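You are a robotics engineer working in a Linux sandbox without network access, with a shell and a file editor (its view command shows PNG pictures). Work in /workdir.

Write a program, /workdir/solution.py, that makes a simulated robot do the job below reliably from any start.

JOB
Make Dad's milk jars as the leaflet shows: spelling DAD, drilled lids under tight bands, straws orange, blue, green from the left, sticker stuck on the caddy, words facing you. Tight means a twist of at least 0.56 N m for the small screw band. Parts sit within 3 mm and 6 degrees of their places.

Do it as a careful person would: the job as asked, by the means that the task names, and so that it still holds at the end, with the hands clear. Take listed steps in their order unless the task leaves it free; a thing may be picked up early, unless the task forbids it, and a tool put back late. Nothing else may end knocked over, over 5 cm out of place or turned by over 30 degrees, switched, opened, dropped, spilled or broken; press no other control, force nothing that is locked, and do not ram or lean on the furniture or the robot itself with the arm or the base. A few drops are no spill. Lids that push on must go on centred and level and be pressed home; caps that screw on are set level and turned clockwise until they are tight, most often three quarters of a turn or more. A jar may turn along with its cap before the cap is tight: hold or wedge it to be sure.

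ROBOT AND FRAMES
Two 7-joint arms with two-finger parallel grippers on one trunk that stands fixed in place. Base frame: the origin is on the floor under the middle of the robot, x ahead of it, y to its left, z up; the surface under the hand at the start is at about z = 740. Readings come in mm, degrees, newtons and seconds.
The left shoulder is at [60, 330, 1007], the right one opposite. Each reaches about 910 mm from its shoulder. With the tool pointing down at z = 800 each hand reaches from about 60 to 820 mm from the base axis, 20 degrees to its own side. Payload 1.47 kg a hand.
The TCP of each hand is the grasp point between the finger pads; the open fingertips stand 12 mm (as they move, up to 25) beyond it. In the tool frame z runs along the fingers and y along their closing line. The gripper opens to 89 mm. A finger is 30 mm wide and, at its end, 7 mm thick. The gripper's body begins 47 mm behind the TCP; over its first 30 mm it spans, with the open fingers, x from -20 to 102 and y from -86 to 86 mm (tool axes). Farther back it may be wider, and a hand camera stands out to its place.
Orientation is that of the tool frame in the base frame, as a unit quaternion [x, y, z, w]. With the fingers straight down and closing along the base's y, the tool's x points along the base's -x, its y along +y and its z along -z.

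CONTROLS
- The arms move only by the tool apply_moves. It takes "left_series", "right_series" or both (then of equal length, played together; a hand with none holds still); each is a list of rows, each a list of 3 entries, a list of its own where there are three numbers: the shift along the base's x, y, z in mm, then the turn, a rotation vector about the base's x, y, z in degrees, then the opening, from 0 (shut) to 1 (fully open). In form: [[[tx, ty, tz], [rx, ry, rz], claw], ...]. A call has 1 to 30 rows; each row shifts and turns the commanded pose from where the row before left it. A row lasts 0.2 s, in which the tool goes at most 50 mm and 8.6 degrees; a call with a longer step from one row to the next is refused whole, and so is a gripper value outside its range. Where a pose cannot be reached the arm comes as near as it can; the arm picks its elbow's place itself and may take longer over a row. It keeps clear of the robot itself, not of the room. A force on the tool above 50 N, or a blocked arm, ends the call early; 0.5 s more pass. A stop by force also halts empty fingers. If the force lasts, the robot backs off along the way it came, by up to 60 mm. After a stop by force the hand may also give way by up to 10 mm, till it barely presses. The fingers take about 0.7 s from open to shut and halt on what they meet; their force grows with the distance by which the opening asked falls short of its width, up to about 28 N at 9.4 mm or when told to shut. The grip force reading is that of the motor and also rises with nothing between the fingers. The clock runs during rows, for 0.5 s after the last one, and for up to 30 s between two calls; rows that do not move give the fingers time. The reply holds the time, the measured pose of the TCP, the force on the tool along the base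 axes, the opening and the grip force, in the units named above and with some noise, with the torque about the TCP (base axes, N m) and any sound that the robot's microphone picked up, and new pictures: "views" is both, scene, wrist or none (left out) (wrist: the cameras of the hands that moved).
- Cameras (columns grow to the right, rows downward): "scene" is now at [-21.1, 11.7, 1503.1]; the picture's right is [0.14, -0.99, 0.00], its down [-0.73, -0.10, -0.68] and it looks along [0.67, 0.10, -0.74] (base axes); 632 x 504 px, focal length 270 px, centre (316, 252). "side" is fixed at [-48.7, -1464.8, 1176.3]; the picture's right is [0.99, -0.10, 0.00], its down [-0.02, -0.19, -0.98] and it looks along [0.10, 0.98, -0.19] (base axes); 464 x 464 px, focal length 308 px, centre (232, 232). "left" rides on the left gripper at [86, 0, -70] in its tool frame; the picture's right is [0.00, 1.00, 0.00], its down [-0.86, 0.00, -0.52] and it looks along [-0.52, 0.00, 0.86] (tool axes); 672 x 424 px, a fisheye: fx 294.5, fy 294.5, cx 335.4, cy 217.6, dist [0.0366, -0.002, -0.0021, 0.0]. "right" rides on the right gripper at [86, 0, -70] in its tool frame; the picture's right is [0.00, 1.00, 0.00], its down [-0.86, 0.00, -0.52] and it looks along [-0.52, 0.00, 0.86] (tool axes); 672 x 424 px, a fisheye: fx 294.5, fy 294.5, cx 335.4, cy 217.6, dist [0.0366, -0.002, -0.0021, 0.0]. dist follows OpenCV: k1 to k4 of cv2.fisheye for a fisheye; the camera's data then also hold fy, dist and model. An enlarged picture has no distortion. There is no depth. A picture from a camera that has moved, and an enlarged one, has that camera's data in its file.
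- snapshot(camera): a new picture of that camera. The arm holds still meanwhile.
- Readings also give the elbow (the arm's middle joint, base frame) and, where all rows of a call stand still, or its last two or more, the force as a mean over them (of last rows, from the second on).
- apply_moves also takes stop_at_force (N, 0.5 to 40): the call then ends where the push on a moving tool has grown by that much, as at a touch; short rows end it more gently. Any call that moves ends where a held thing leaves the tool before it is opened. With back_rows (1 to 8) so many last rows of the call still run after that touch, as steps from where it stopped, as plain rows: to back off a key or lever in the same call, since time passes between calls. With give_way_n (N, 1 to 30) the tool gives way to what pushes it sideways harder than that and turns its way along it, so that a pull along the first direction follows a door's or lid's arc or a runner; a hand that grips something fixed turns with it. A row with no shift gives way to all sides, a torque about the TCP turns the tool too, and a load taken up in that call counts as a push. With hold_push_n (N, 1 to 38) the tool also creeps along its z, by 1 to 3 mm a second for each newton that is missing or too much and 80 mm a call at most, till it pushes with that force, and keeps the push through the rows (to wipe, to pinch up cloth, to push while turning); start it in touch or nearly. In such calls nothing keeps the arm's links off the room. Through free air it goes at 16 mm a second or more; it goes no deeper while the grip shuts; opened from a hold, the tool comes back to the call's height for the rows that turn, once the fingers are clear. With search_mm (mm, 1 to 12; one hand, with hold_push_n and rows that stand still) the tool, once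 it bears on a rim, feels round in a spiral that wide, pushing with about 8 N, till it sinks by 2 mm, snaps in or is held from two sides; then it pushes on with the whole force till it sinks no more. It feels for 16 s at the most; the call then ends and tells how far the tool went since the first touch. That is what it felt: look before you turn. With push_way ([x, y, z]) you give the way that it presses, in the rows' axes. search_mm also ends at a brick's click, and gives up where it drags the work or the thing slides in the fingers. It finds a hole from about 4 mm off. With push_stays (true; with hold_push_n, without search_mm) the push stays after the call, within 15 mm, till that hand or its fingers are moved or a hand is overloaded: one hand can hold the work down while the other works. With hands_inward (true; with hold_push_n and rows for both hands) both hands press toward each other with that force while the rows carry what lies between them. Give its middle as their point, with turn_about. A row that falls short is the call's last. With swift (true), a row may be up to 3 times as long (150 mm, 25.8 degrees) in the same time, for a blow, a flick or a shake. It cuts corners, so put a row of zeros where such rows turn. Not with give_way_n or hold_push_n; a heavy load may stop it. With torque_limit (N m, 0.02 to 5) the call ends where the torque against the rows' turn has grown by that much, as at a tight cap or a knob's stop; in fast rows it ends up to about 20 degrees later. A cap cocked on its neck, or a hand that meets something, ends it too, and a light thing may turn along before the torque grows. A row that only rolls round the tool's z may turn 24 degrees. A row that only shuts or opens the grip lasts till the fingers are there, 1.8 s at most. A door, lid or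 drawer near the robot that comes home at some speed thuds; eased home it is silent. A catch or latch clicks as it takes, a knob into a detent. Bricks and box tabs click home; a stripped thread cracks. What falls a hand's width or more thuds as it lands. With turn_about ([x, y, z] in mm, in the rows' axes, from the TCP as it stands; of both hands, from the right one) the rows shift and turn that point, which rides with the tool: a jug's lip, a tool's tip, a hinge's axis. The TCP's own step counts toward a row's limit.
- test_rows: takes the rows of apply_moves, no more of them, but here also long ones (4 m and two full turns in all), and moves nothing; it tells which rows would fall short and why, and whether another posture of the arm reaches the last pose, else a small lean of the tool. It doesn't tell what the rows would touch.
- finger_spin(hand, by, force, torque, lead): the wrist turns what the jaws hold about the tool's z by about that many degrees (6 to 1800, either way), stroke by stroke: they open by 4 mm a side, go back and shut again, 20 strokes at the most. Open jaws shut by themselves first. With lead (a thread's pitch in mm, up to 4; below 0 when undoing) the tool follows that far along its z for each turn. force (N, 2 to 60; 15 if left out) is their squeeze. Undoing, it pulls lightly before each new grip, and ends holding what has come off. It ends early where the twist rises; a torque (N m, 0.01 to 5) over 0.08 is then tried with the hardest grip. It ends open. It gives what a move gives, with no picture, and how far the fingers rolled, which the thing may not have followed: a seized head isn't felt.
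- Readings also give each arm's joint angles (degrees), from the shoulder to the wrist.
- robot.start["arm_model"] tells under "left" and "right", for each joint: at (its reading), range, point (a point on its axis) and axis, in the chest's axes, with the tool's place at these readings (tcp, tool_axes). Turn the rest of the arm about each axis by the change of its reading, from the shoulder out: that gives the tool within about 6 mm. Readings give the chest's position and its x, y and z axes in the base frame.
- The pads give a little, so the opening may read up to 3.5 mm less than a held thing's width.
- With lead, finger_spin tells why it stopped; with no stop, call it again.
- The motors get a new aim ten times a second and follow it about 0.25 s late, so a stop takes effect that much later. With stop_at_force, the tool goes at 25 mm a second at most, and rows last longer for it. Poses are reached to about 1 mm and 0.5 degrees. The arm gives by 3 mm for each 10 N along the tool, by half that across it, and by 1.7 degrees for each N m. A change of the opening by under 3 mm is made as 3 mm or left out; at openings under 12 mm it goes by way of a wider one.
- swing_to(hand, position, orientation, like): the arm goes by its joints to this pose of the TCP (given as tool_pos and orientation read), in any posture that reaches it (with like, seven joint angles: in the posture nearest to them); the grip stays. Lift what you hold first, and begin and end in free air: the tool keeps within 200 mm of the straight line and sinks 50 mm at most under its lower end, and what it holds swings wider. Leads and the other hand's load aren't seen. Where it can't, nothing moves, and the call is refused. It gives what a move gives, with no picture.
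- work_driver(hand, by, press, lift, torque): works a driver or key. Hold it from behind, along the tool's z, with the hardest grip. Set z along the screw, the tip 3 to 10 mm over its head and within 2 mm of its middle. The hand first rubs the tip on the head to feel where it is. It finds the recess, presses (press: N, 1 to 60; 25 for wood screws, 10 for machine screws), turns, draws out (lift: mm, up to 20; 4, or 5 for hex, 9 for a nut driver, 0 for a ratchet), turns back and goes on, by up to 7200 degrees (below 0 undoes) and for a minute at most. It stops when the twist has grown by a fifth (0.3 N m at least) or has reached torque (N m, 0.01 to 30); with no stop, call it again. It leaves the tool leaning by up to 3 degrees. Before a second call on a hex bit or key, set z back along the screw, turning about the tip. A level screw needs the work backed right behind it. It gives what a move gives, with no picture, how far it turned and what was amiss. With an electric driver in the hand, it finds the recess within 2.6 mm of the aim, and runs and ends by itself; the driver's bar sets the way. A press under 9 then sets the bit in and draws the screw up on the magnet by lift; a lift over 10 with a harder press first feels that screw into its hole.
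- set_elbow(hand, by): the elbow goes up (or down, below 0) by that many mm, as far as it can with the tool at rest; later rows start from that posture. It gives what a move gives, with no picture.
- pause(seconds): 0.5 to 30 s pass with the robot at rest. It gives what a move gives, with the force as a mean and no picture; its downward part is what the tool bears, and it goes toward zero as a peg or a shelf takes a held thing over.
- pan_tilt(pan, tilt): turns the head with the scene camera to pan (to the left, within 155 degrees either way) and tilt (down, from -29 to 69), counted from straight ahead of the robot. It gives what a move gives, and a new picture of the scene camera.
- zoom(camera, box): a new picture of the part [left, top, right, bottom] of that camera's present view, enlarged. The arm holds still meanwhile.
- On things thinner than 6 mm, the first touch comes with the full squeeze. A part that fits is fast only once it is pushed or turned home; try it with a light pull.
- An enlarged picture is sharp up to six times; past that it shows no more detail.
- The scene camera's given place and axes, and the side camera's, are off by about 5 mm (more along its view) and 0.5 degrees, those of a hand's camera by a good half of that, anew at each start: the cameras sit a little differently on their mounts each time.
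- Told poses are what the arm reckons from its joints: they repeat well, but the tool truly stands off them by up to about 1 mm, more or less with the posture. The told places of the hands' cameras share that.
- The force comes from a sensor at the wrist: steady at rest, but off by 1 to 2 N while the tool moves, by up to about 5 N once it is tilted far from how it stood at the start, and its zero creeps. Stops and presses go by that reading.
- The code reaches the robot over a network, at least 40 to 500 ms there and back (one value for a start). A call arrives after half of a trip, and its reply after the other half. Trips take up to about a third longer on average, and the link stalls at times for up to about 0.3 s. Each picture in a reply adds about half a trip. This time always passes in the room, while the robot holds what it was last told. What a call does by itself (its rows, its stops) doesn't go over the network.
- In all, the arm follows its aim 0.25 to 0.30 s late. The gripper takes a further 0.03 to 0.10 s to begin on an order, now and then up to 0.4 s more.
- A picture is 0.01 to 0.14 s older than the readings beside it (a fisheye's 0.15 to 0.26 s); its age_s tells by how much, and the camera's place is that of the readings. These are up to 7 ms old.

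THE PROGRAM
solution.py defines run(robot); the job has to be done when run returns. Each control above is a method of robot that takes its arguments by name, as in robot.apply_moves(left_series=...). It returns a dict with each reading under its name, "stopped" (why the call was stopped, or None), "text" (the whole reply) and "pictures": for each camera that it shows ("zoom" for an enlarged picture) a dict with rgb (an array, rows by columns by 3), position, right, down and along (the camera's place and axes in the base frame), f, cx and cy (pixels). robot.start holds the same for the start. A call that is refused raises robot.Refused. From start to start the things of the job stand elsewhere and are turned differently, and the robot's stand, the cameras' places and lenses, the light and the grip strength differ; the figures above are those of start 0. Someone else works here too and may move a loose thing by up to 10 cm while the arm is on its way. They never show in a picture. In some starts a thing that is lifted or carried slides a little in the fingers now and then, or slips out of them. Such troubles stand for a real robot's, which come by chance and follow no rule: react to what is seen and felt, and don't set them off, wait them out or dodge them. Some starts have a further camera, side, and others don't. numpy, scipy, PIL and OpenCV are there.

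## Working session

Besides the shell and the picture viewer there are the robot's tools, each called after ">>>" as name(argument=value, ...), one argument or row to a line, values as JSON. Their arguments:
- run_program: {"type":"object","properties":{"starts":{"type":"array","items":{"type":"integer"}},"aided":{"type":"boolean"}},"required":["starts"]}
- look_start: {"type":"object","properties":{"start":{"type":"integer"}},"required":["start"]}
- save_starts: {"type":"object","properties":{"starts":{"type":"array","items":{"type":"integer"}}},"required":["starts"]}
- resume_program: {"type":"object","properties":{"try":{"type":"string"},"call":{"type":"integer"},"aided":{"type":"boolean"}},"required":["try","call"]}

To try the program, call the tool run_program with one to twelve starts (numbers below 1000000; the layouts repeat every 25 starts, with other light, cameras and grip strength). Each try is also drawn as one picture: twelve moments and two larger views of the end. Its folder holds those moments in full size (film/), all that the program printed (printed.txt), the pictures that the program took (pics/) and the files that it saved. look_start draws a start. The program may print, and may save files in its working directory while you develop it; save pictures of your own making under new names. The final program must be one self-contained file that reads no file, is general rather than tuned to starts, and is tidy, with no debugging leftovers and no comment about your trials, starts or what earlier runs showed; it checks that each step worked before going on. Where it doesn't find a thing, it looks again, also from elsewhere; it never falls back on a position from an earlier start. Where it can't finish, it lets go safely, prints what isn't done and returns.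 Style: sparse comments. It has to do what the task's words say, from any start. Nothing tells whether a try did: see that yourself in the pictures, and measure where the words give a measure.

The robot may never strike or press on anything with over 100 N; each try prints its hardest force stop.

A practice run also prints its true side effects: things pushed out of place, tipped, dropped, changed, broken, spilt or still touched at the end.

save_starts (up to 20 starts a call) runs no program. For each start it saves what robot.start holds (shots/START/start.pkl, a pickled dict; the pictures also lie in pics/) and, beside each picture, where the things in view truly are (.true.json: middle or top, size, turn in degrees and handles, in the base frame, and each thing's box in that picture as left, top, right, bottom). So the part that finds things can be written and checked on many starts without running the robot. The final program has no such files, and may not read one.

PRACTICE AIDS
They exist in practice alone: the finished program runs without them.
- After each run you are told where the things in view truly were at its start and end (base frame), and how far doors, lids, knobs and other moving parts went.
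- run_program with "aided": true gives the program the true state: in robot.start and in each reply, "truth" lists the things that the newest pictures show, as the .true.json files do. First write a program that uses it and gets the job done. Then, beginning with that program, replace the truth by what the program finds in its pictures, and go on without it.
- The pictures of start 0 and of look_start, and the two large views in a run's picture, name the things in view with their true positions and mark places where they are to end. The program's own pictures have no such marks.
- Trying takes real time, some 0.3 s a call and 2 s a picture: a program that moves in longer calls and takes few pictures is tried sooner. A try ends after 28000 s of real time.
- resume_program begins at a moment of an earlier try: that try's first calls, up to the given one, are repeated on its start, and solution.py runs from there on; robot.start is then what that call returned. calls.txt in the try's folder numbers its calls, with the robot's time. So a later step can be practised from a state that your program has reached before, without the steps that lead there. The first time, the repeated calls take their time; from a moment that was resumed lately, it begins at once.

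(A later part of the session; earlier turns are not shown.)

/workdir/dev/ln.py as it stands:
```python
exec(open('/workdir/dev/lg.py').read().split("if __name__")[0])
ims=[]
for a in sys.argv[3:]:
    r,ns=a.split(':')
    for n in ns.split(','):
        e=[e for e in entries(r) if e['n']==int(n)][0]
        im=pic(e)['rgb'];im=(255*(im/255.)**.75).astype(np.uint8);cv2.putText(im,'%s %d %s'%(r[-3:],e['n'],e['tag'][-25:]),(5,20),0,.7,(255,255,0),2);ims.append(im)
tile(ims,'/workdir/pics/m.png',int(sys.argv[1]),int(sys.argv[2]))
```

```bash
cd /workdir && awk '/===== band 1/{f=1} f' runs/047_start141/say.txt | head -60 | cut -c1-230
```

```text
#488 1239s ===== band 1 time 727.9
#492 1247s survey caddy 0.71(421,-2) 0.62(477,-5) 0.55(424,-76) 0.51(881,282) 0.51(421,67) 0.50(483,-73)
#497 1254s place_band.steady_caddy.visit_caddy.measure_caddy.see caddy 0.61 [428.01  -5.91 775.51] yaw 0.3 tilt 0.0 true [428.0, -5.0] yaw -90 tilt 0 z [740.0, 774.0]
#500 1257s place_band.steady_caddy.visit_caddy.measure_caddy.see caddy 0.54 [428.53  -5.53 777.17] yaw 0.3 tilt 0.0 true [428.0, -5.0] yaw -90 tilt 0 z [740.0, 774.0]
#507 1275s    place_band.steady_caddy left [378.7, 115.0, 794.2] F [0.5, 1.5, 0.1] T [-0.17, 0.04, -0.06] gap 0.0 stopped in row 9 (left hand): the force on the tool changed by as much
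#508 1282s    place_band.steady_caddy left [378.4, 115.1, 793.9] F [0.4, 2.5, 28.7] T [-0.3, 0.02, -0.01] gap 0.0 
#511 1286s survey band 0.83(744,-271) 0.81(743,-180) 0.79(744,-362) 0.62(398,-24) 0.51(444,74) 0.49(450,-10)
#515 1307s place_band.fetch.examine.see band 0.68 [ 751.36 -184.46  760.87] yaw 0.0 tilt 0.0 true [750.0, -184.0] yaw -90 tilt 0 z [746.0, 760.0]
#518 1319s place_band.fetch.examine.look_down.see band 0.74 [ 751.05 -184.78  760.59] yaw 0.0 tilt 0.0 true [750.0, -184.0] yaw -90 tilt 0 z [746.0, 760.0]
#526 1352s    place_band.fetch.take right [751.0, -184.4, 770.9] F [-0.8, 0.2, -0.6] T [0.02, -0.11, 0.01] gap 65.5 
#530 1367s place_band.fetch.take.__init__ band 0.77 [ 752.66 -184.83  760.51] yaw 0.0 tilt 0.0 true [751.0, -184.0] yaw -90 tilt 0 z [746.0, 760.0]
#537 1406s place_band.look_down.see lid 0.87 [455.52  68.1  850.04] yaw 0.0 tilt 0.0 true [454.0, 68.0] yaw -90 tilt 0 z [846.0, 849.0]
#538 1412s INJECT drop ('band 1', 'place_band.seat.bring') [454.3, 68.1, 882.6]
#541 1427s TROUBLE place_band.seat.look.feel the band is not in the hand
#550 1458s survey caddy 0.72(421,-2) 0.55(424,-76) 0.51(421,67) 0.50(881,282) 0.50(483,-73) 0.49(843,-245)
#555 1468s place_band.steady_caddy.visit_caddy.measure_caddy.see caddy 0.61 [428.09  -5.72 775.29] yaw 0.3 tilt 0.0 true [428.0, -5.0] yaw -90 tilt 0 z [740.0, 774.0]
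#558 1471s place_band.steady_caddy.visit_caddy.measure_caddy.see caddy 0.54 [428.39  -5.63 777.74] yaw 0.3 tilt 0.0 true [428.0, -5.0] yaw -90 tilt 0 z [740.0, 774.0]
#563 1488s    place_band.steady_caddy left [378.7, 115.4, 794.0] F [0.5, 1.8, 0.6] T [-0.13, 0.04, -0.05] gap 0.0 stopped in row 8 (left hand): the force on the tool changed by as much
#564 1496s    place_band.steady_caddy left [378.5, 115.5, 793.7] F [0.5, 2.6, 28.6] T [-0.33, 0.03, -0.01] gap 0.0 
#568 1519s place_band.fetch.examine.see band 0.75 [455.3   68.28 855.8 ] yaw 0.0 tilt 0.0 true [454.0, 68.0] yaw -90 tilt 0 z [841.0, 855.0]
#571 1527s place_band.fetch.examine.look_down.see band 0.76 [455.32  68.15 855.24] yaw 0.0 tilt 0.0 true [454.0, 68.0] yaw -90 tilt 0 z [841.0, 855.0]
#576 1550s    place_band.fetch.take right [455.7, 67.9, 866.3] F [-0.6, 0.0, -0.7] T [0.05, -0.08, 0.0] gap 65.5 
#580 1564s place_band.fetch.take.__init__ band 0.61 [457.12  67.93 855.62] yaw 0.0 tilt 0.0 true [456.0, 68.0] yaw -90 tilt 1 z [841.0, 856.0]
#585 1624s place_band.look_down.see lid 0.36 [457.19  46.06 850.78] yaw 0.0 tilt 0.0 true [455.0, 19.0] yaw -139 tilt 21 z [836.0, 862.0]
#585 1624s TROUBLE place_band.look_down.see the lid is not where it was
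#587 1727s    let_go.set_down right [395.2, -204.3, 784.8] F [-0.7, -0.2, -0.5] T [0.07, -0.09, 0.0] gap 51.1 
#588 1732s    let_go.set_down right [395.3, -204.4, 784.7] F [-0.7, 0.2, -0.3] T [0.03, -0.1, 0.0] gap 51.1 stopped in row 2 (right hand): the force on the tool changed by as muc
#598 1771s survey caddy 0.58(409,-5) 0.54(468,-5) 0.51(881,282) 0.49(843,-245) 0.48(610,-297) 0.48(886,-278)
#603 1780s place_band.steady_caddy.visit_caddy.measure_caddy.see caddy 0.61 [428.33  -5.35 776.07] yaw 0.5 tilt 0.0 true [428.0, -5.0] yaw -90 tilt 0 z [740.0, 774.0]
#606 1784s place_band.steady_caddy.visit_caddy.measure_caddy.see caddy 0.53 [428.48  -5.43 777.45] yaw 0.3 tilt 0.0 true [428.0, -5.0] yaw -90 tilt 0 z [740.0, 774.0]
#611 1800s    place_band.steady_caddy left [377.7, 114.3, 794.2] F [0.0, 1.4, 0.0] T [-0.17, 0.01, -0.02] gap 0.0 stopped in row 8 (left hand): the force on the tool changed by as much
#612 1831s    place_band.steady_caddy left [377.5, 114.5, 794.0] F [-1.4, 2.8, 29.5] T [-0.36, 0.02, 0.01] gap 0.0 
#616 1893s place_band.fetch.examine.see band 0.43 [451.64  30.2  862.11] yaw 0.0 tilt 0.0 
#616 1893s TROUBLE place_band.fetch.examine.see the band is not where it was
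#619 1909s place_band.fetch.examine.see band 0.60 [ 387.54 -175.7   753.83] yaw 0.0 tilt 0.0 true [386.0, -176.0] yaw -68 tilt 0 z [740.0, 754.0]
#622 1917s place_band.fetch.examine.look_down.see band 0.72 [ 387.2  -175.44  754.21] yaw 0.0 tilt 0.0 true [386.0, -176.0] yaw -68 tilt 0 z [740.0, 754.0]
#625 1936s    place_band.fetch.take right [387.1, -175.7, 765.7] F [-0.9, 0.1, -0.5] T [0.03, -0.12, 0.01] gap 64.8 
#629 1952s place_band.fetch.take.__init__ band 0.76 [ 387.87 -174.62  754.61] yaw 0.0 tilt 0.0 true [387.0, -175.0] yaw -68 tilt 0 z [740.0, 754.0]
#635 1980s place_band.look_down.see lid 0.21 [453.2   55.42 848.31] yaw 0.0 tilt 0.0 true [454.0, 19.0] yaw -138 tilt 18 z [838.0, 860.0]
#635 1980s TROUBLE place_band.look_down.see the lid is not where it was
#638 2014s    let_go.set_down right [395.8, -205.6, 785.4] F [-0.8, 0.0, -0.4] T [0.04, -0.11, 0.02] gap 51.1 
#639 2020s    let_go.set_down right [396.3, -204.9, 766.3] F [-0.8, 0.0, -0.7] T [0.04, -0.11, 0.01] gap 51.1 stopped in row 7 (right hand): the force on the tool changed by as muc
#649 2056s survey caddy 0.58(421,-5) 0.51(881,282) 0.49(843,-245) 0.48(610,-297) 0.48(886,-278) 0.48(546,-229)
#654 2065s place_band.steady_caddy.visit_caddy.measure_caddy.see caddy 0.61 [428.16  -5.38 776.33] yaw 0.2 tilt 0.0 true [428.0, -5.0] yaw -90 tilt 0 z [740.0, 774.0]
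#657 2069s place_band.steady_caddy.visit_caddy.measure_caddy.see caddy 0.54 [428.75  -5.71 778.52] yaw 0.2 tilt 0.0 true [428.0, -5.0] yaw -90 tilt 0 z [740.0, 774.0]
#662 2083s    place_band.steady_caddy left [378.3, 115.2, 794.0] F [0.0, 1.8, 0.4] T [-0.17, 0.01, -0.01] gap 0.0 stopped in row 8 (left hand): the force on the tool changed by as much
#663 2090s    place_band.steady_caddy left [378.0, 115.3, 793.8] F [0.7, 1.9, 25.7] T [-0.29, 0.0, 0.0] gap 0.0 
#667 2115s place_band.fetch.examine.see band 0.44 [445.17  53.13 853.89] yaw 0.0 tilt 0.0 
#667 2115s TROUBLE place_band.fetch.examine.see the band is not where it was
#670 2129s place_band.fetch.examine.see band 0.71 [ 396.36 -203.91  753.78] yaw 0.0 tilt 0.0 true [396.0, -204.0] yaw -113 tilt 0 z [740.0, 754.0]
#673 2138s place_band.fetch.examine.look_down.see band 0.77 [ 396.29 -203.66  754.23] yaw 0.0 tilt 0.0 true [396.0, -204.0] yaw -113 tilt 0 z [740.0, 754.0]
#680 2165s    place_band.fetch.take right [395.9, -203.3, 766.3] F [-0.7, 0.1, -0.4] T [0.03, -0.09, 0.02] gap 64.8 
#684 2179s place_band.fetch.take.__init__ band 0.75 [ 396.45 -203.35  754.63] yaw 0.0 tilt 0.0 true [396.0, -204.0] yaw -113 tilt 0 z [740.0, 754.0]
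#690 2212s place_band.look_down.see lid 0.22 [456.28  66.48 849.66] yaw 0.0 tilt 0.0 true [454.0, 19.0] yaw -138 tilt 18 z [838.0, 860.0]
#690 2212s TROUBLE place_band.look_down.see the lid is not where it was
#693 2245s    let_go.set_down right [395.4, -205.5, 786.3] F [-0.7, 0.1, -0.4] T [0.02, -0.09, 0.02] gap 51.1 
#694 2250s    let_go.set_down right [395.2, -206.2, 766.0] F [-0.7, 0.1, -0.5] T [0.03, -0.09, 0.01] gap 51.1 stopped in row 7 (right hand): the force on the tool changed by as muc
#704 2278s survey caddy 0.58(421,-5) 0.51(881,282) 0.49(610,-297) 0.48(843,-245) 0.48(887,-275) 0.48(459,-53)
#709 2285s place_band.steady_caddy.visit_caddy.measure_caddy.see caddy 0.61 [428.3   -5.31 775.84] yaw 0.3 tilt 0.0 true [428.0, -6.0] yaw -90 tilt 0 z [740.0, 774.0]
#712 2288s place_band.steady_caddy.visit_caddy.measure_caddy.see caddy 0.54 [428.5   -5.63 777.31] yaw 0.3 tilt 0.0 true [428.0, -6.0] yaw -90 tilt 0 z [740.0, 774.0]
```

```bash
cd /workdir && grep -E "^#(57[3-9]|58[0-8]) " runs/047_start141/moves.txt | cut -c1-250; python3 - <<'E'
import json
for l in open('runs/047_start141/log.jsonl'):
    d=json.loads(l)
    if 568<=d['n']<=600:
        print(d['n'],d['tag'],[(t['name'][-16:],t['centre'],t['tilt'],t['foot_top_z']) for t in d['truth'] if abs(t['centre'][0]-450)<80 and abs(t['centre'][1]-20)<110 and 'caddy' not in t['name'] and 'sticker' not in t['name']])
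E
```

```text
#573 851.3 place_band.fetch.take pause r  {'seconds': 0.5} -> [455.8, 67.2, 891.8] F [-0.8, 0.0, -0.5] T [0.05, -0.12, 0.0] g 65.5 j [ 44  21   1 102   0  57 -45] 
#574 852.1 place_band.fetch.take apply_moves r n1 d[-0.48  0.95 -0.13] r[0. 0. 0.] g65.2  -> [455.6, 68.1, 892.1] F [-0.9, 0.0, -0.5] T [0.05, -0.12, 0.0] g 65.5 j [ 44  22   1 102  -1  57 -44] 
#575 853.3 place_band.fetch.take pause r  {'seconds': 0.5} -> [455.6, 68.0, 891.9] F [-0.7, 0.0, -0.5] T [0.04, -0.09, 0.0] g 65.5 j [ 44  22   1 102   0  57 -44] 
#576 855.9 place_band.fetch.take apply_moves r n10 d[  0.     0.   -25.23] r[0. 0. 0.] g65.2 {'stop_at_force': 3} -> [455.7, 67.9, 866.3] F [-0.6, 0.0, -0.7] T [0.05, -0.08, 0.0] g 65.5 j [ 44  23   1 103  -1  54 -44] 
#577 857.0 place_band.fetch.take.__init__.__init__ pause r  {'seconds': 0.5} -> [455.8, 68.0, 866.6] F [-0.7, 0.0, -0.6] T [0.05, -0.09, 0.0] g 65.5 j [ 44  23   1 103  -1  54 -44] 
#578 858.6 place_band.fetch.take.__init__.__init__ apply_moves r n1 d[0. 0. 0.] r[0. 0. 0.] g0.0  -> [456.1, 68.0, 867.2] F [-0.9, 0.2, -0.5] T [0.01, -0.1, 0.0] g 51.1 j [ 44  24   1 103   0  54 -45] 
#579 859.7 place_band.fetch.take.__init__ pause r  {'seconds': 0.5} -> [456.1, 67.9, 867.2] F [-0.9, 0.3, -0.7] T [0.01, -0.1, 0.0] g 51.1 j [ 44  24   1 103   0  54 -45] 
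#580 859.7 place_band.fetch.take.__init__ zoom r  {'camera': 'right'}
#581 861.2 place_band.fetch apply_moves r n3 d[ 0.  0. 20.] r[0. 0. 0.] g0.0  -> [455.7, 67.7, 886.7] F [-0.7, 0.0, -2.9] T [0.04, -0.09, -0.01] g 51.1 j [ 44  22   2 102   0  57 -45] 
#582 862.2 place_band.fetch apply_moves r n1 d[0.  0.  9.8] r[0. 0. 0.] g0.0  -> [455.4, 67.8, 896.6] F [-0.6, 0.1, -2.8] T [0.03, -0.07, -0.01] g 51.1 j [ 44  21   2 101   0  58 -45] 
#583 863.5 place_band.look_down apply_moves r n3 d[ -2.13 -77.38   0.  ] r[-0.   -0.32 -0.  ] g0.0  -> [454.7, -10.4, 898.8] F [0.4, -0.4, 0.0] T [0.07, 0.05, 0.0] g 51.1 j [ 39  11   0 115   0  54 -51] 
#584 864.6 place_band.look_down pause r  {'seconds': 0.5} -> [453.6, -9.7, 897.3] F [-0.6, -0.6, 0.1] T [0.05, -0.1, 0.0] g 51.1 j [ 39  11   0 115   0  54 -51] 
#585 864.6 place_band.look_down.see zoom r  {'camera': 'right'}
#586 868.4 let_go.set_down apply_moves r n11 d[ -58.05 -196.13   -0.3 ] r[0. 0. 0.] g0.0  -> [395.4, -204.9, 896.6] F [-0.7, 0.1, -0.6] T [0.03, -0.09, 0.0] g 51.1 j [ 32 -16 -11 146  -4  50 -66] 
#587 875.2 let_go.set_down apply_moves r n30 d[   0.      0.   -110.91] r[0. 0. 0.] g0.0 {'stop_at_force': 3} -> [395.2, -204.3, 784.8] F [-0.7, -0.2, -0.5] T [0.07, -0.09, 0.0] g 51.1 j [ 32   1 -11 152   0  27 -70] 
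#588 876.3 let_go.set_down apply_moves r n13 d[  0.     0.   -31.09] r[0. 0. 0.] g0.0 {'stop_at_force': 3} -> [395.3, -204.4, 784.7] F [-0.7, 0.2, -0.3] T [0.03, -0.1, 0.0] g 51.1 j [ 32   1 -11 152   0  27 -70] stopped in row 2 (right hand): the for
568 place_band.fetch.examine.see [('small mason jar', [454.0, 68.0, 799.0], 0, [752.0, 847.0]), ('mall drilled lid', [454.0, 68.0, 847.0], 0, [846.0, 849.0]), ('small mason jar', [454.0, -5.0, 799.0], 0, [752.0, 847.0]), ('mall drilled lid', [455.0, -79.0, 847.0], 0, [846.0, 849.0]), ('small mason jar', [455.0, -79.0, 799.0], 0, [752.0, 847.0]), ('mall drilled lid', [455.0, -5.0, 847.0], 0, [846.0, 849.0]), ('small screw band', [454.0, 68.0, 848.0], 0, [841.0, 855.0])]
571 place_band.fetch.examine.look_down.see [('small mason jar', [454.0, 68.0, 799.0], 0, [752.0, 847.0]), ('mall drilled lid', [454.0, 68.0, 847.0], 0, [846.0, 849.0]), ('small mason jar', [454.0, -5.0, 799.0], 0, [752.0, 847.0]), ('mall drilled lid', [455.0, -79.0, 847.0], 0, [846.0, 849.0]), ('small mason jar', [455.0, -79.0, 799.0], 0, [752.0, 847.0]), ('mall drilled lid', [455.0, -5.0, 847.0], 0, [846.0, 849.0]), ('small screw band', [454.0, 68.0, 848.0], 0, [841.0, 855.0])]
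580 place_band.fetch.take.__init__ [('small mason jar', [455.0, 68.0, 800.0], 1, [752.0, 848.0]), ('mall drilled lid', [456.0, 68.0, 848.0], 1, [846.0, 850.0]), ('small mason jar', [454.0, -5.0, 799.0], 0, [752.0, 847.0]), ('mall drilled lid', [455.0, -79.0, 847.0], 0, [846.0, 849.0]), ('small mason jar', [455.0, -79.0, 799.0], 0, [752.0, 847.0]), ('mall drilled lid', [455.0, -5.0, 847.0], 0, [846.0, 849.0]), ('small screw band', [456.0, 68.0, 848.0], 1, [841.0, 856.0])]
585 place_band.look_down.see [('small mason jar', [454.0, 55.0, 805.0], 28, [751.0, 860.0]), ('mall drilled lid', [455.0, 19.0, 849.0], 21, [836.0, 862.0]), ('small mason jar', [455.0, -10.0, 803.0], 9, [752.0, 854.0]), ('mall drilled lid', [455.0, -79.0, 847.0], 0, [846.0, 849.0]), ('small mason jar', [455.0, -79.0, 799.0], 0, [752.0, 847.0]), ('mall drilled lid', [455.0, -21.0, 850.0], 6, [846.0, 854.0]), ('small screw band', [454.0, -8.0, 879.0], 69, [850.0, 908.0])]
596 place_band.steady_caddy.visit_caddy.survey_caddy.survey.<genexpr>.overview [('small mason jar', [454.0, 55.0, 805.0], 28, [751.0, 860.0]), ('mall drilled lid', [454.0, 19.0, 849.0], 18, [837.0, 861.0]), ('small mason jar', [454.0, -8.0, 801.0], 4, [752.0, 850.0]), ('mall drilled lid', [455.0, -79.0, 847.0], 0, [846.0, 849.0]), ('small mason jar', [455.0, -79.0, 799.0], 0, [752.0, 847.0]), ('mall drilled lid', [455.0, -17.0, 849.0], 0, [848.0, 850.0])]
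597 place_band.steady_caddy.visit_caddy.survey_caddy.survey.<genexpr>.overview [('small mason jar', [454.0, 55.0, 805.0], 28, [751.0, 860.0]), ('mall drilled lid', [454.0, 19.0, 849.0], 18, [837.0, 861.0]), ('small mason jar', [454.0, -8.0, 801.0], 4, [752.0, 850.0]), ('mall drilled lid', [455.0, -79.0, 847.0], 0, [846.0, 849.0]), ('small mason jar', [455.0, -79.0, 799.0], 0, [752.0, 847.0]), ('mall drilled lid', [455.0, -17.0, 849.0], 0, [848.0, 850.0])]
598 place_band.steady_caddy.visit_caddy.survey_caddy.survey.<genexpr>.overview [('small mason jar', [454.0, 55.0, 805.0], 28, [751.0, 860.0]), ('mall drilled lid', [454.0, 19.0, 849.0], 18, [837.0, 861.0]), ('small mason jar', [454.0, -8.0, 801.0], 4, [752.0, 850.0]), ('mall drilled lid', [455.0, -79.0, 847.0], 0, [846.0, 849.0]), ('small mason jar', [455.0, -79.0, 799.0], 0, [752.0, 847.0]), ('mall drilled lid', [455.0, -17.0, 849.0], 0, [848.0, 850.0])]
```

```bash
cd /workdir && python3 dev/ln.py 3 500 047_start141:568,571,580,585,603,616
```

```text
(no output)
```

```bash
cd /workdir && awk '/===== jar 3/{f=1} /===== lid 1/{f=0} f' runs/047_start136/say.txt | cut -c1-230; tail -30 runs/047_start136/printed.txt | cut -c1-250
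```

```text
#285 826s ===== jar 3 time 450.9
#289 834s survey jar 0.64(616,239) 0.51(469,-74) 0.50(467,78)
#293 841s place_jar.examine_jar jar 0.62 [609.43 228.04 807.28] yaw 0.0 tilt 0.0 true [610.0, 227.0] yaw -90 tilt 0 z [746.0, 841.0]
#293 842s place_jar.examine_jar read_label 0.65 A yaw 179.2
#296 848s place_jar.look_down.see jar 0.68 [610.73 227.77 806.25] yaw 0.0 tilt 0.0 true [610.0, 227.0] yaw -90 tilt 0 z [746.0, 841.0]
#299 852s place_jar.confirm.see jar 0.41 [610.79 228.25 806.95] yaw 0.0 tilt 0.0 true [610.0, 227.0] yaw -90 tilt 0 z [746.0, 841.0]
#300 856s    place_jar left [610.8, 228.4, 816.6] F [-0.6, 0.3, 0.3] T [-0.05, -0.09, 0.01] gap 68.8 
#304 871s TROUBLE place_jar.carry.weigh the jar has slipped
#307 879s    let_go.set_down left [610.9, 227.9, 835.3] F [-0.4, 0.0, 2.0] T [0.03, -0.02, 0.0] gap 52.5 stopped in row 3 (left hand): the force on the tool changed by as much
#314 891s survey caddy 0.74(430,2) 0.64(483,2) 0.59(430,-70) 0.53(430,76) 0.50(480,-70) 0.50(552,-219)
#319 899s place_jar.visit_caddy.measure_caddy.see caddy 0.71 [427.85  -5.38 775.22] yaw -0.1 tilt 0.0 true [427.0, -6.0] yaw -90 tilt 0 z [740.0, 774.0]
#322 902s place_jar.visit_caddy.measure_caddy.see caddy 0.69 [427.94  -6.03 775.24] yaw -0.1 tilt 0.0 true [427.0, -6.0] yaw -90 tilt 0 z [740.0, 774.0]
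#326 908s place_jar.examine_jar jar 0.63 [609.55 229.76 807.42] yaw 0.0 tilt 0.0 true [610.0, 228.0] yaw -91 tilt 0 z [746.0, 841.0]
#326 908s place_jar.examine_jar read_label 0.66 A yaw 178.4
#330 921s place_jar.look_down.see jar 0.68 [609.99 228.24 806.04] yaw 0.0 tilt 0.0 true [610.0, 228.0] yaw -91 tilt 0 z [746.0, 841.0]
#333 925s place_jar.confirm.see jar 0.61 [610.63 227.74 806.92] yaw 0.0 tilt 0.0 true [610.0, 228.0] yaw -91 tilt 0 z [746.0, 841.0]
#334 929s    place_jar left [610.5, 228.4, 816.5] F [-0.9, 0.1, 0.6] T [-0.02, -0.15, 0.01] gap 68.8 
#339 952s    place_jar.carry left [440.3, 228.5, 835.0] F [-0.9, 0.0, -1.3] T [0.0, -0.13, 0.0] gap 54.4 
#341 956s place_jar.carry held jar [ 0.3  0.  11.6] slide [0. 0. 0.] tilt 0.1 pos [440.56 228.3  823.4 ] true [440.0, 229.0] yaw -91 tilt 0 z [765.0, 860.0]
#342 963s    place_jar.carry left [381.0, 184.2, 835.1] F [-0.7, 0.4, -1.7] T [-0.04, -0.11, 0.0] gap 54.4 
#344 967s place_jar.carry held jar [ 0.3  0.  11.6] slide [0. 0. 0.] tilt 0.1 pos [381.17 184.   823.5 ] true [380.0, 185.0] yaw -90 tilt 0 z [765.0, 860.0]
#345 969s    place_jar.carry left [382.5, 183.7, 852.7] F [-0.6, 0.2, -1.6] T [-0.03, -0.09, 0.0] gap 54.4 
#347 973s place_jar.carry held jar [ 0.3  0.  11.6] slide [0. 0. 0.] tilt 0.1 pos [382.37 183.6  840.8 ] true [381.0, 184.0] yaw -90 tilt 0 z [782.0, 877.0]
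#348 988s    place_jar.carry left [382.9, -5.6, 851.9] F [-0.8, 0.4, -1.9] T [-0.07, -0.1, 0.01] gap 54.4 
#350 992s place_jar.carry held jar [ 0.3  0.  11.6] slide [0. 0. 0.] tilt 0.1 pos [382.87  -5.8  840.7 ] true [382.0, -5.0] yaw -90 tilt 0 z [782.0, 877.0]
#351 994s place_jar.confirm_caddy.confirm.see caddy 0.64 [428.32  -5.89 774.7 ] yaw -0.3 tilt 0.0 true [427.0, -6.0] yaw -90 tilt 0 z [740.0, 774.0]
#352 1001s    place_jar.carry left [453.6, -5.3, 852.6] F [-0.7, 0.2, -1.5] T [-0.05, -0.1, 0.01] gap 54.4 
#354 1005s place_jar.carry held jar [ 0.3  0.  11.6] slide [0. 0. 0.] tilt 0.1 pos [453.47  -5.7  841.2 ] true [453.0, -5.0] yaw -90 tilt 0 z [782.0, 878.0]
#357 1010s place_jar.seat held jar [ 0.3  0.  11.6] slide [0. 0. 0.] tilt 0.1 pos [454.97  -6.3  840.6 ] true [454.0, -6.0] yaw -90 tilt 0 z [782.0, 877.0]
#365 1030s    place_jar.seat.lower left [453.8, -5.7, 822.6] F [-0.6, 0.3, -1.5] T [-0.03, -0.08, -0.01] gap 54.4 stopped in row 20 (left hand): the force on the tool changed by as muc
jar 2: the jar has slipped
jar 3: the jar has slipped
lid 1: the lid is not in the hand
band 2: the band is not in the hand
band 3: no band was found
band 3: no band was found
band 3: no band was found
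band 3: no band was found
band 3: the fingers met something beside the band
```

View /workdir/pics/m.png

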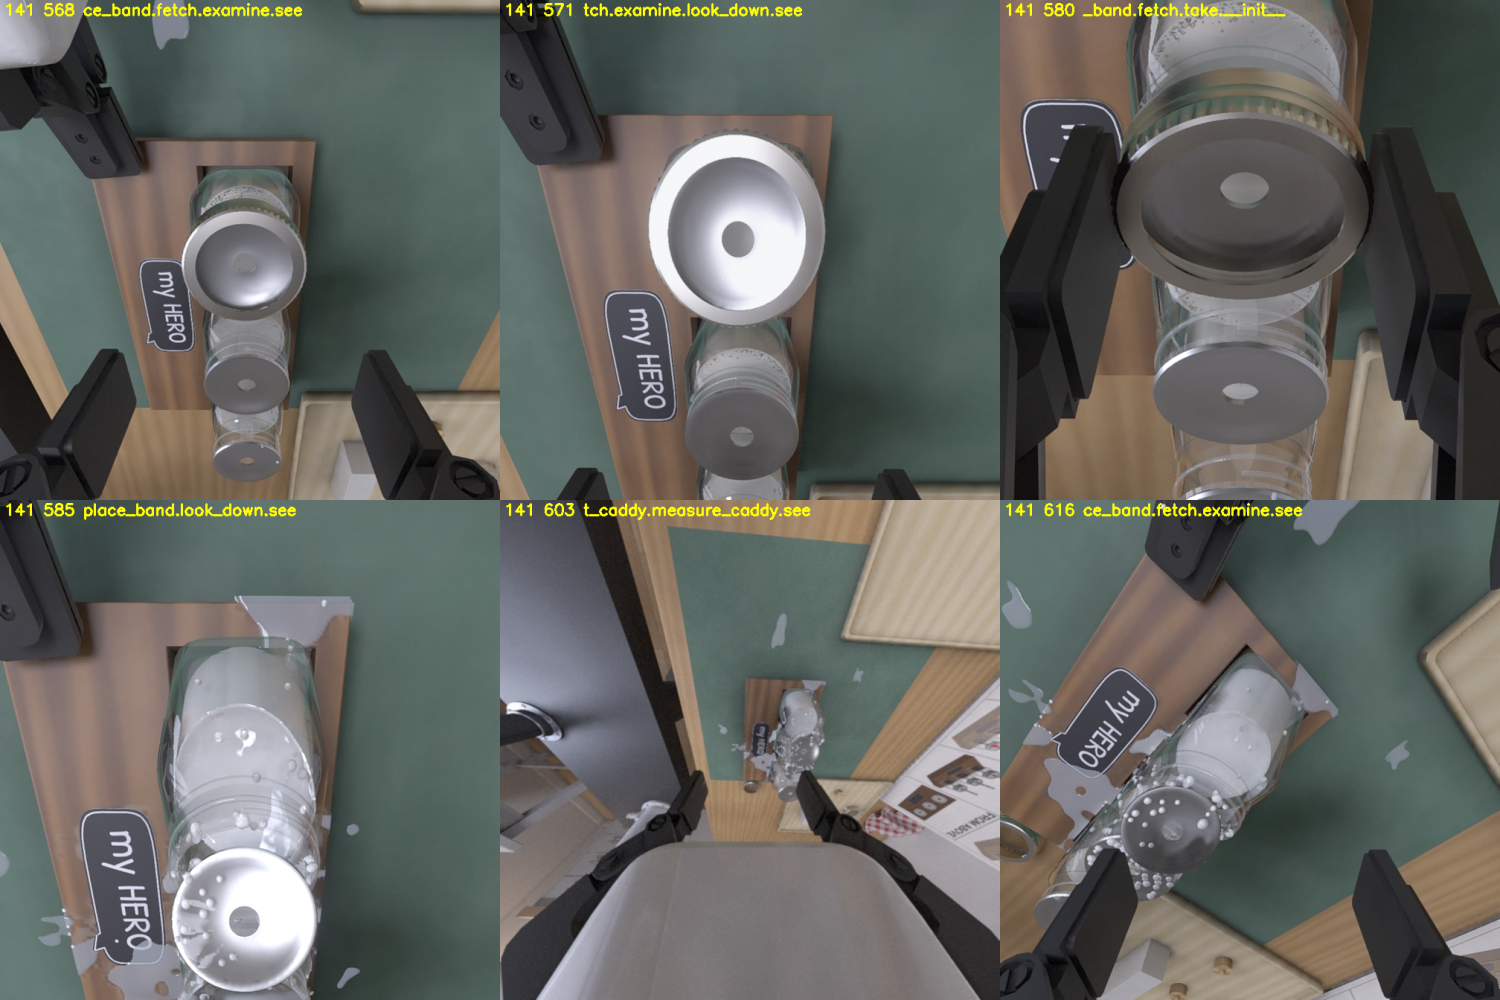

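```bash
cd /workdir && grep -E "^#(30[0-9]|31[0]) " runs/047_start136/moves.txt | cut -c1-250; grep -n "SOUND" runs/04[4-7]_start*/say.txt | cut -c1-200 | head -30; grep -l "slipped" runs/0[0-4]*/say.txt | head -30
```

```text
#300 474.2 place_jar apply_moves l n18 d[  0.    0.  -58.6] r[0. 0. 0.] g69.0 {'stop_at_force': 5} -> [610.8, 228.4, 816.6] F [-0.6, 0.3, 0.3] T [-0.05, -0.09, 0.01] g 68.8 j [  8  28   2 106  -2  47 101] 
#301 475.3 place_jar.__init__ pause l  {'seconds': 0.5} -> [610.8, 228.4, 816.8] F [-0.8, 0.2, 0.3] T [-0.03, -0.12, 0.01] g 68.8 j [  8  28   2 106  -2  47 101] 
#302 477.1 place_jar.__init__ apply_moves l n1 d[0. 0. 0.] r[0. 0. 0.] g0.0  -> [611.0, 228.0, 816.8] F [0.1, -0.1, 0.6] T [-0.05, -0.11, 0.03] g 54.4 j [  8  28   2 106  -2  47 100] 
#303 479.0 place_jar.bring apply_moves l n2 d[-0.04  0.   18.  ] r[ 0.    0.   -0.14] g0.0  -> [610.8, 228.0, 835.3] F [-0.5, 0.3, 1.9] T [-0.06, -0.04, 0.01] g 52.5 j [  8  26   2 105  -2  49 100] 
#304 480.2 place_jar.bring pause l  {'seconds': 0.5} -> [610.8, 227.9, 835.3] F [-0.6, 0.1, 2.8] T [0.01, -0.01, 0.03] g 52.5 j [  8  26   2 105  -2  49 100] 
#305 481.5 let_go apply_moves r n3 d[ 0.  0. 15.] r[0. 0. 0.] g6.0  -> [299.4, -500.2, 1015.2] F [-0.1, -0.6, -0.2] T [0.08, -0.02, -0.01] g 5.8 j [-35 -37   0 141   0  76  54] 
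#306 482.4 let_go swing_to r  {'hand': 'right', 'position': [300.0, -500.0, 1000.0]} -> [299.7, -500.3, 1000.2] F [-0.2, -0.7, 0.3] T [0.1, -0.03, -0.01] g 5.8 j [-35 -36   0 144   0  73  54] 
#307 483.6 let_go.set_down apply_moves l n25 d[  0.    0.  -80.3] r[0. 0. 0.] g0.0 {'stop_at_force': 3} -> [610.9, 227.9, 835.3] F [-0.4, 0.0, 2.0] T [0.03, -0.02, 0.0] g 52.5 j [  8  26   2 105  -2  49 100] stopped in row 3 (left hand): the force on
#308 484.7 let_go.set_down apply_moves l n1 d[0. 0. 0.] r[0. 0. 0.] g68.5  -> [610.8, 227.9, 835.2] F [-0.6, -0.1, 0.5] T [0.01, -0.09, 0.01] g 68.5 j [  8  26   2 105  -2  49 100] 
#309 486.0 let_go apply_moves l n3 d[ 0.  0. 15.] r[0. 0. 0.] g68.5  -> [611.2, 228.0, 850.9] F [-0.9, 0.1, 0.5] T [-0.01, -0.13, 0.0] g 68.5 j [  8  24   2 104  -1  51 100] 
#310 487.3 let_go apply_moves l n3 d[ 0.   0.  84.7] r[0. 0. 0.] g68.5  -> [610.2, 227.7, 935.1] F [-0.9, 0.4, -0.4] T [-0.05, -0.13, 0.01] g 68.5 j [  9  19   2  98  -1  63 100] 
runs/047_start123/say.txt
runs/047_start124/say.txt
runs/047_start128/say.txt
runs/047_start135/say.txt
runs/047_start136/say.txt
runs/047_start141/say.txt
runs/047_start145/say.txt
runs/047_start67/say.txt
runs/047_start72/say.txt
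```

```bash
cd /workdir && awk '/===== band 2/{f=1} f' runs/047_start136/say.txt | cut -c1-200 | head -90
```

```text
#584 1673s ===== band 2 time 892.0
#587 1690s place_band.fetch.examine.see band 0.69 [ 746.21 -272.72  759.82] yaw 0.0 tilt 0.0 true [747.0, -271.0] yaw -90 tilt 0 z [746.0, 760.0]
#590 1701s place_band.fetch.examine.look_down.see band 0.74 [ 746.38 -272.69  760.64] yaw 0.0 tilt 0.0 true [747.0, -271.0] yaw -90 tilt 0 z [746.0, 760.0]
#593 1717s    place_band.fetch.take right [746.6, -272.4, 771.1] F [0.0, -0.8, 0.3] T [0.11, 0.0, -0.02] gap 64.6 
#597 1735s place_band.fetch.take.__init__ band 0.77 [ 744.92 -272.36  760.69] yaw 0.0 tilt 0.0 true [746.0, -271.0] yaw -90 tilt 0 z [746.0, 760.0]
#600 1759s INJECT drop ('band 2', 'place_band.fetch') [453.1, -204.9, 820.7]
#602 1773s TROUBLE place_band.fetch.feel the band is not in the hand
#611 1807s survey caddy 0.69(427,2) 0.53(430,-70) 0.49(621,-222) 0.49(536,-47) 0.49(794,355) 0.49(489,-67)
#616 1816s place_band.steady_caddy.visit_caddy.measure_caddy.see caddy 0.59 [427.72  -5.63 775.61] yaw 0.0 tilt 0.0 true [427.0, -5.0] yaw -90 tilt 0 z [740.0, 774.0]
#619 1820s place_band.steady_caddy.visit_caddy.measure_caddy.see caddy 0.55 [427.74  -5.86 776.45] yaw 0.0 tilt 0.0 true [427.0, -5.0] yaw -90 tilt 0 z [740.0, 774.0]
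#624 1836s    place_band.steady_caddy left [377.5, 114.7, 794.2] F [-0.9, -1.0, 0.8] T [0.14, -0.04, 0.11] gap 0.0 stopped in row 8 (left hand): the force on the tool changed by as much
#625 1843s    place_band.steady_caddy left [377.3, 114.8, 794.0] F [-0.5, -0.5, 26.3] T [-0.07, -0.08, 0.14] gap 0.0 
#629 1863s place_band.fetch.examine.see band 0.47 [452.32  -1.05 862.33] yaw 0.0 tilt 0.0 
#629 1863s TROUBLE place_band.fetch.examine.see the band is not where it was
#632 1876s place_band.fetch.examine.see band 0.41 [ 492.37 -206.15  754.29] yaw 0.0 tilt 0.0 true [492.0, -206.0] yaw -93 tilt 159 z [739.0, 772.0]
#632 1876s TROUBLE place_band.fetch.examine.see the band is not where it was
#636 1894s survey band 0.83(752,-170) 0.65(488,-195) 0.61(405,-15) 0.54(460,86) 0.51(519,87) 0.51(458,-80)
#640 1912s place_band.fetch.examine.see band 0.43 [394.01 -35.08 748.38] yaw 0.0 tilt 0.0 
#640 1912s TROUBLE place_band.fetch.examine.see the band is not where it was
#643 1925s place_band.fetch.examine.see band 0.38 [ 494.43 -205.54  753.18] yaw 0.0 tilt 0.0 true [492.0, -206.0] yaw -93 tilt 159 z [739.0, 772.0]
#643 1925s TROUBLE place_band.fetch.examine.see the band is not where it was
#646 1939s place_band.fetch.examine.see band 0.69 [ 746.55 -180.47  760.2 ] yaw 0.0 tilt 0.0 true [747.0, -179.0] yaw -90 tilt 0 z [746.0, 760.0]
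#649 1949s place_band.fetch.examine.look_down.see band 0.76 [ 746.05 -180.11  761.04] yaw 0.0 tilt 0.0 true [747.0, -179.0] yaw -90 tilt 0 z [746.0, 760.0]
#652 1967s    place_band.fetch.take right [746.2, -180.1, 771.2] F [0.1, -0.9, 0.4] T [0.14, 0.01, -0.02] gap 64.6 
#656 1981s place_band.fetch.take.__init__ band 0.78 [ 744.33 -180.08  760.97] yaw 0.0 tilt 0.0 true [745.0, -179.0] yaw -90 tilt 0 z [746.0, 760.0]
#665 2032s place_band.look_down.see lid 0.77 [451.55  -6.59 850.15] yaw 0.0 tilt 0.0 true [452.0, -6.0] yaw -93 tilt 0 z [846.0, 849.0]
#668 2045s place_band.seat held band [ 0.12 -1.27 11.4 ] slide [0. 0. 0.] tilt 0.2 pos [451.92  -6.76 871.  ] true [452.0, -6.0] yaw -84 tilt 0 z [858.0, 872.0]
#676 2079s    place_band.seat.lower right [453.0, -7.4, 865.1] F [0.3, -0.8, 0.2] T [0.15, -0.07, -0.02] gap 51.2 stopped in row 11 (right hand): the force on the tool changed by as mu
#676 2079s ===== tightening band 2 time 1028.0
#677 2232s    tighten right [453.4, -8.7, 861.4] F [0.1, -0.7, 0.1] T [0.1, 0.0, -0.01] gap 64.0 the twist at the wrist rose to the torque asked for
#677 2232s ['fingers rolled: 506.0', 'strokes: 5', 'stopped: the twist at the wrist rose to the torque asked for']
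#683 2252s ===== band 3 time 1075.0
#687 2264s survey band 0.65(488,-195) 0.61(404,-16) 0.54(459,84) 0.53(461,-1) 0.50(456,-70) 0.49(518,85)
#691 2280s place_band.fetch.examine.see band 0.43 [393.86  10.89 758.23] yaw 0.0 tilt 0.0 
#691 2280s TROUBLE place_band.fetch.examine.see the band is not where it was
#694 2290s place_band.fetch.examine.see band 0.39 [ 494.25 -205.73  752.92] yaw 0.0 tilt 0.0 true [492.0, -206.0] yaw -93 tilt 159 z [739.0, 772.0]
#694 2290s TROUBLE place_band.fetch.examine.see the band is not where it was
#697 2305s place_band.fetch.examine.see band 0.29 [486.81 289.44 759.27] yaw 0.0 tilt 0.0 
#697 2305s TROUBLE place_band.fetch.examine.see the band is not where it was
#701 2317s survey band 0.66(488,-195) 0.62(407,-16) 0.54(459,85) 0.54(461,-1) 0.51(455,-80) 0.50(518,86)
#705 2334s place_band.fetch.examine.see band 0.41 [393.38  10.86 758.29] yaw 0.0 tilt 0.0 
#705 2334s TROUBLE place_band.fetch.examine.see the band is not where it was
#708 2344s place_band.fetch.examine.see band 0.37 [ 494.51 -205.49  753.32] yaw 0.0 tilt 0.0 true [492.0, -206.0] yaw -93 tilt 159 z [739.0, 772.0]
#708 2344s TROUBLE place_band.fetch.examine.see the band is not where it was
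#715 2377s survey band 0.59(490,-205) 0.57(416,-9) 0.57(415,91) 0.43(578,-280) 0.42(489,-147)
#719 2394s place_band.fetch.examine.see band 0.44 [449.06  67.89 761.76] yaw 0.0 tilt 0.0 true [452.0, 68.0] yaw -97 tilt 0 z [836.0, 850.0]
#719 2394s TROUBLE place_band.fetch.examine.see the band is not where it was
#722 2403s place_band.fetch.examine.see band 0.40 [391.95   8.9  753.05] yaw 0.0 tilt 0.0 
#722 2403s TROUBLE place_band.fetch.examine.see the band is not where it was
#725 2415s place_band.fetch.examine.see band 0.41 [ 494.28 -206.17  752.52] yaw 0.0 tilt 0.0 true [492.0, -206.0] yaw -93 tilt 159 z [739.0, 772.0]
#725 2415s TROUBLE place_band.fetch.examine.see the band is not where it was
#728 2425s place_band.fetch.examine.see band 0.22 [ 538.62 -256.39  760.9 ] yaw 0.0 tilt 0.0 
#728 2425s TROUBLE place_band.fetch.examine.see the band is not where it was
#728 2425s TROUBLE place_band.fetch no band was found
#737 2452s survey caddy 0.69(427,2) 0.52(433,-73) 0.50(483,-67) 0.49(794,356) 0.49(823,-118) 0.49(621,-222)
#742 2459s place_band.steady_caddy.visit_caddy.measure_caddy.see caddy 0.61 [426.35  -6.24 775.14] yaw -0.7 tilt 0.0 true [426.0, -6.0] yaw -91 tilt 0 z [740.0, 774.0]
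#745 2461s place_band.steady_caddy.visit_caddy.measure_caddy.see caddy 0.56 [427.05  -6.58 776.45] yaw -0.6 tilt 0.0 true [426.0, -6.0] yaw -91 tilt 0 z [740.0, 774.0]
#750 2472s    place_band.steady_caddy left [378.2, 114.6, 794.2] F [-0.5, -0.4, 1.1] T [0.1, -0.02, 0.05] gap 0.0 stopped in row 8 (left hand): the force on the tool changed by as much
#751 2478s    place_band.steady_caddy left [378.0, 114.7, 794.0] F [-2.0, 0.4, 27.3] T [-0.06, -0.03, 0.05] gap 0.0 
#755 2494s place_band.fetch.examine.see band 0.49 [452.29 -77.7  856.01] yaw 0.0 tilt 0.0 
#755 2494s TROUBLE place_band.fetch.examine.see the band is not where it was
#759 2509s survey band 0.65(488,-195) 0.60(404,-15) 0.55(459,84) 0.54(461,-1) 0.52(519,3) 0.52(455,-80)
#763 2529s place_band.fetch.examine.see band 0.41 [393.83  10.82 758.73] yaw 0.0 tilt 0.0 
#763 2529s TROUBLE place_band.fetch.examine.see the band is not where it was
#766 2540s place_band.fetch.examine.see band 0.39 [ 490.04 -203.8   751.24] yaw 0.0 tilt 0.0 true [492.0, -206.0] yaw -93 tilt 159 z [739.0, 772.0]
#766 2540s TROUBLE place_band.fetch.examine.see the band is not where it was
#770 2557s survey band 0.66(488,-195) 0.60(404,-16) 0.54(459,85) 0.54(461,-1) 0.52(458,-70) 0.49(518,86)
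#774 2578s place_band.fetch.examine.see band 0.43 [394.    10.79 758.64] yaw 0.0 tilt 0.0 
#774 2578s TROUBLE place_band.fetch.examine.see the band is not where it was
#777 2588s place_band.fetch.examine.see band 0.40 [ 494.29 -205.7   753.21] yaw 0.0 tilt 0.0 true [492.0, -206.0] yaw -93 tilt 159 z [739.0, 772.0]
#777 2588s TROUBLE place_band.fetch.examine.see the band is not where it was
#784 2621s survey band 0.61(416,91) 0.60(417,-9) 0.60(490,-206)
#788 2637s place_band.fetch.examine.see band 0.43 [448.91  67.37 760.61] yaw 0.0 tilt 0.0 true [452.0, 67.0] yaw -97 tilt 0 z [836.0, 850.0]
#788 2637s TROUBLE place_band.fetch.examine.see the band is not where it was
#791 2646s place_band.fetch.examine.see band 0.40 [447.93  -7.77 753.75] yaw 0.0 tilt 0.0 true [452.0, -7.0] yaw -92 tilt 0 z [836.0, 850.0]
#791 2646s TROUBLE place_band.fetch.examine.see the band is not where it was
#794 2656s place_band.fetch.examine.see band 0.40 [ 494.26 -206.02  752.35] yaw 0.0 tilt 0.0 true [492.0, -206.0] yaw -93 tilt 159 z [739.0, 772.0]
#794 2656s TROUBLE place_band.fetch.examine.see the band is not where it was
#794 2656s TROUBLE place_band.fetch no band was found
#803 2684s survey caddy 0.70(424,2) 0.67(474,2) 0.53(427,-70) 0.50(477,-70) 0.50(424,76) 0.49(790,287)
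#808 2691s place_band.steady_caddy.visit_caddy.measure_caddy.see caddy 0.62 [426.43  -6.19 775.51] yaw -0.7 tilt 0.0 true [426.0, -6.0] yaw -91 tilt 0 z [740.0, 774.0]
#811 2694s place_band.steady_caddy.visit_caddy.measure_caddy.see caddy 0.56 [426.71  -6.82 776.41] yaw -0.7 tilt 0.0 true [426.0, -6.0] yaw -91 tilt 0 z [740.0, 774.0]
#816 2705s    place_band.steady_caddy left [378.9, 114.3, 794.1] F [-1.0, -1.1, 0.9] T [0.1, -0.06, 0.09] gap 0.0 stopped in row 8 (left hand): the force on the tool changed by as much
#817 2711s    place_band.steady_caddy left [378.7, 114.5, 793.9] F [-0.5, -0.2, 26.4] T [-0.05, -0.06, 0.1] gap 0.0 
#821 2735s place_band.fetch.examine.see band 0.47 [443.47 -77.4  857.51] yaw 0.0 tilt 0.0 
#821 2735s TROUBLE place_band.fetch.examine.see the band is not where it was
#825 2752s survey band 0.65(488,-195) 0.59(405,-16) 0.55(459,85) 0.53(461,4) 0.52(456,-70) 0.49(518,85)
#829 2773s place_band.fetch.examine.see band 0.44 [443.05  -4.52 788.27] yaw 0.0 tilt 0.0 true [452.0, -7.0] yaw -92 tilt 0 z [836.0, 850.0]
#829 2773s TROUBLE place_band.fetch.examine.see the band is not where it was
#832 2784s place_band.fetch.examine.see band 0.42 [ 493.41 -206.74  754.35] yaw 0.0 tilt 0.0 true [492.0, -206.0] yaw -93 tilt 159 z [739.0, 772.0]
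```

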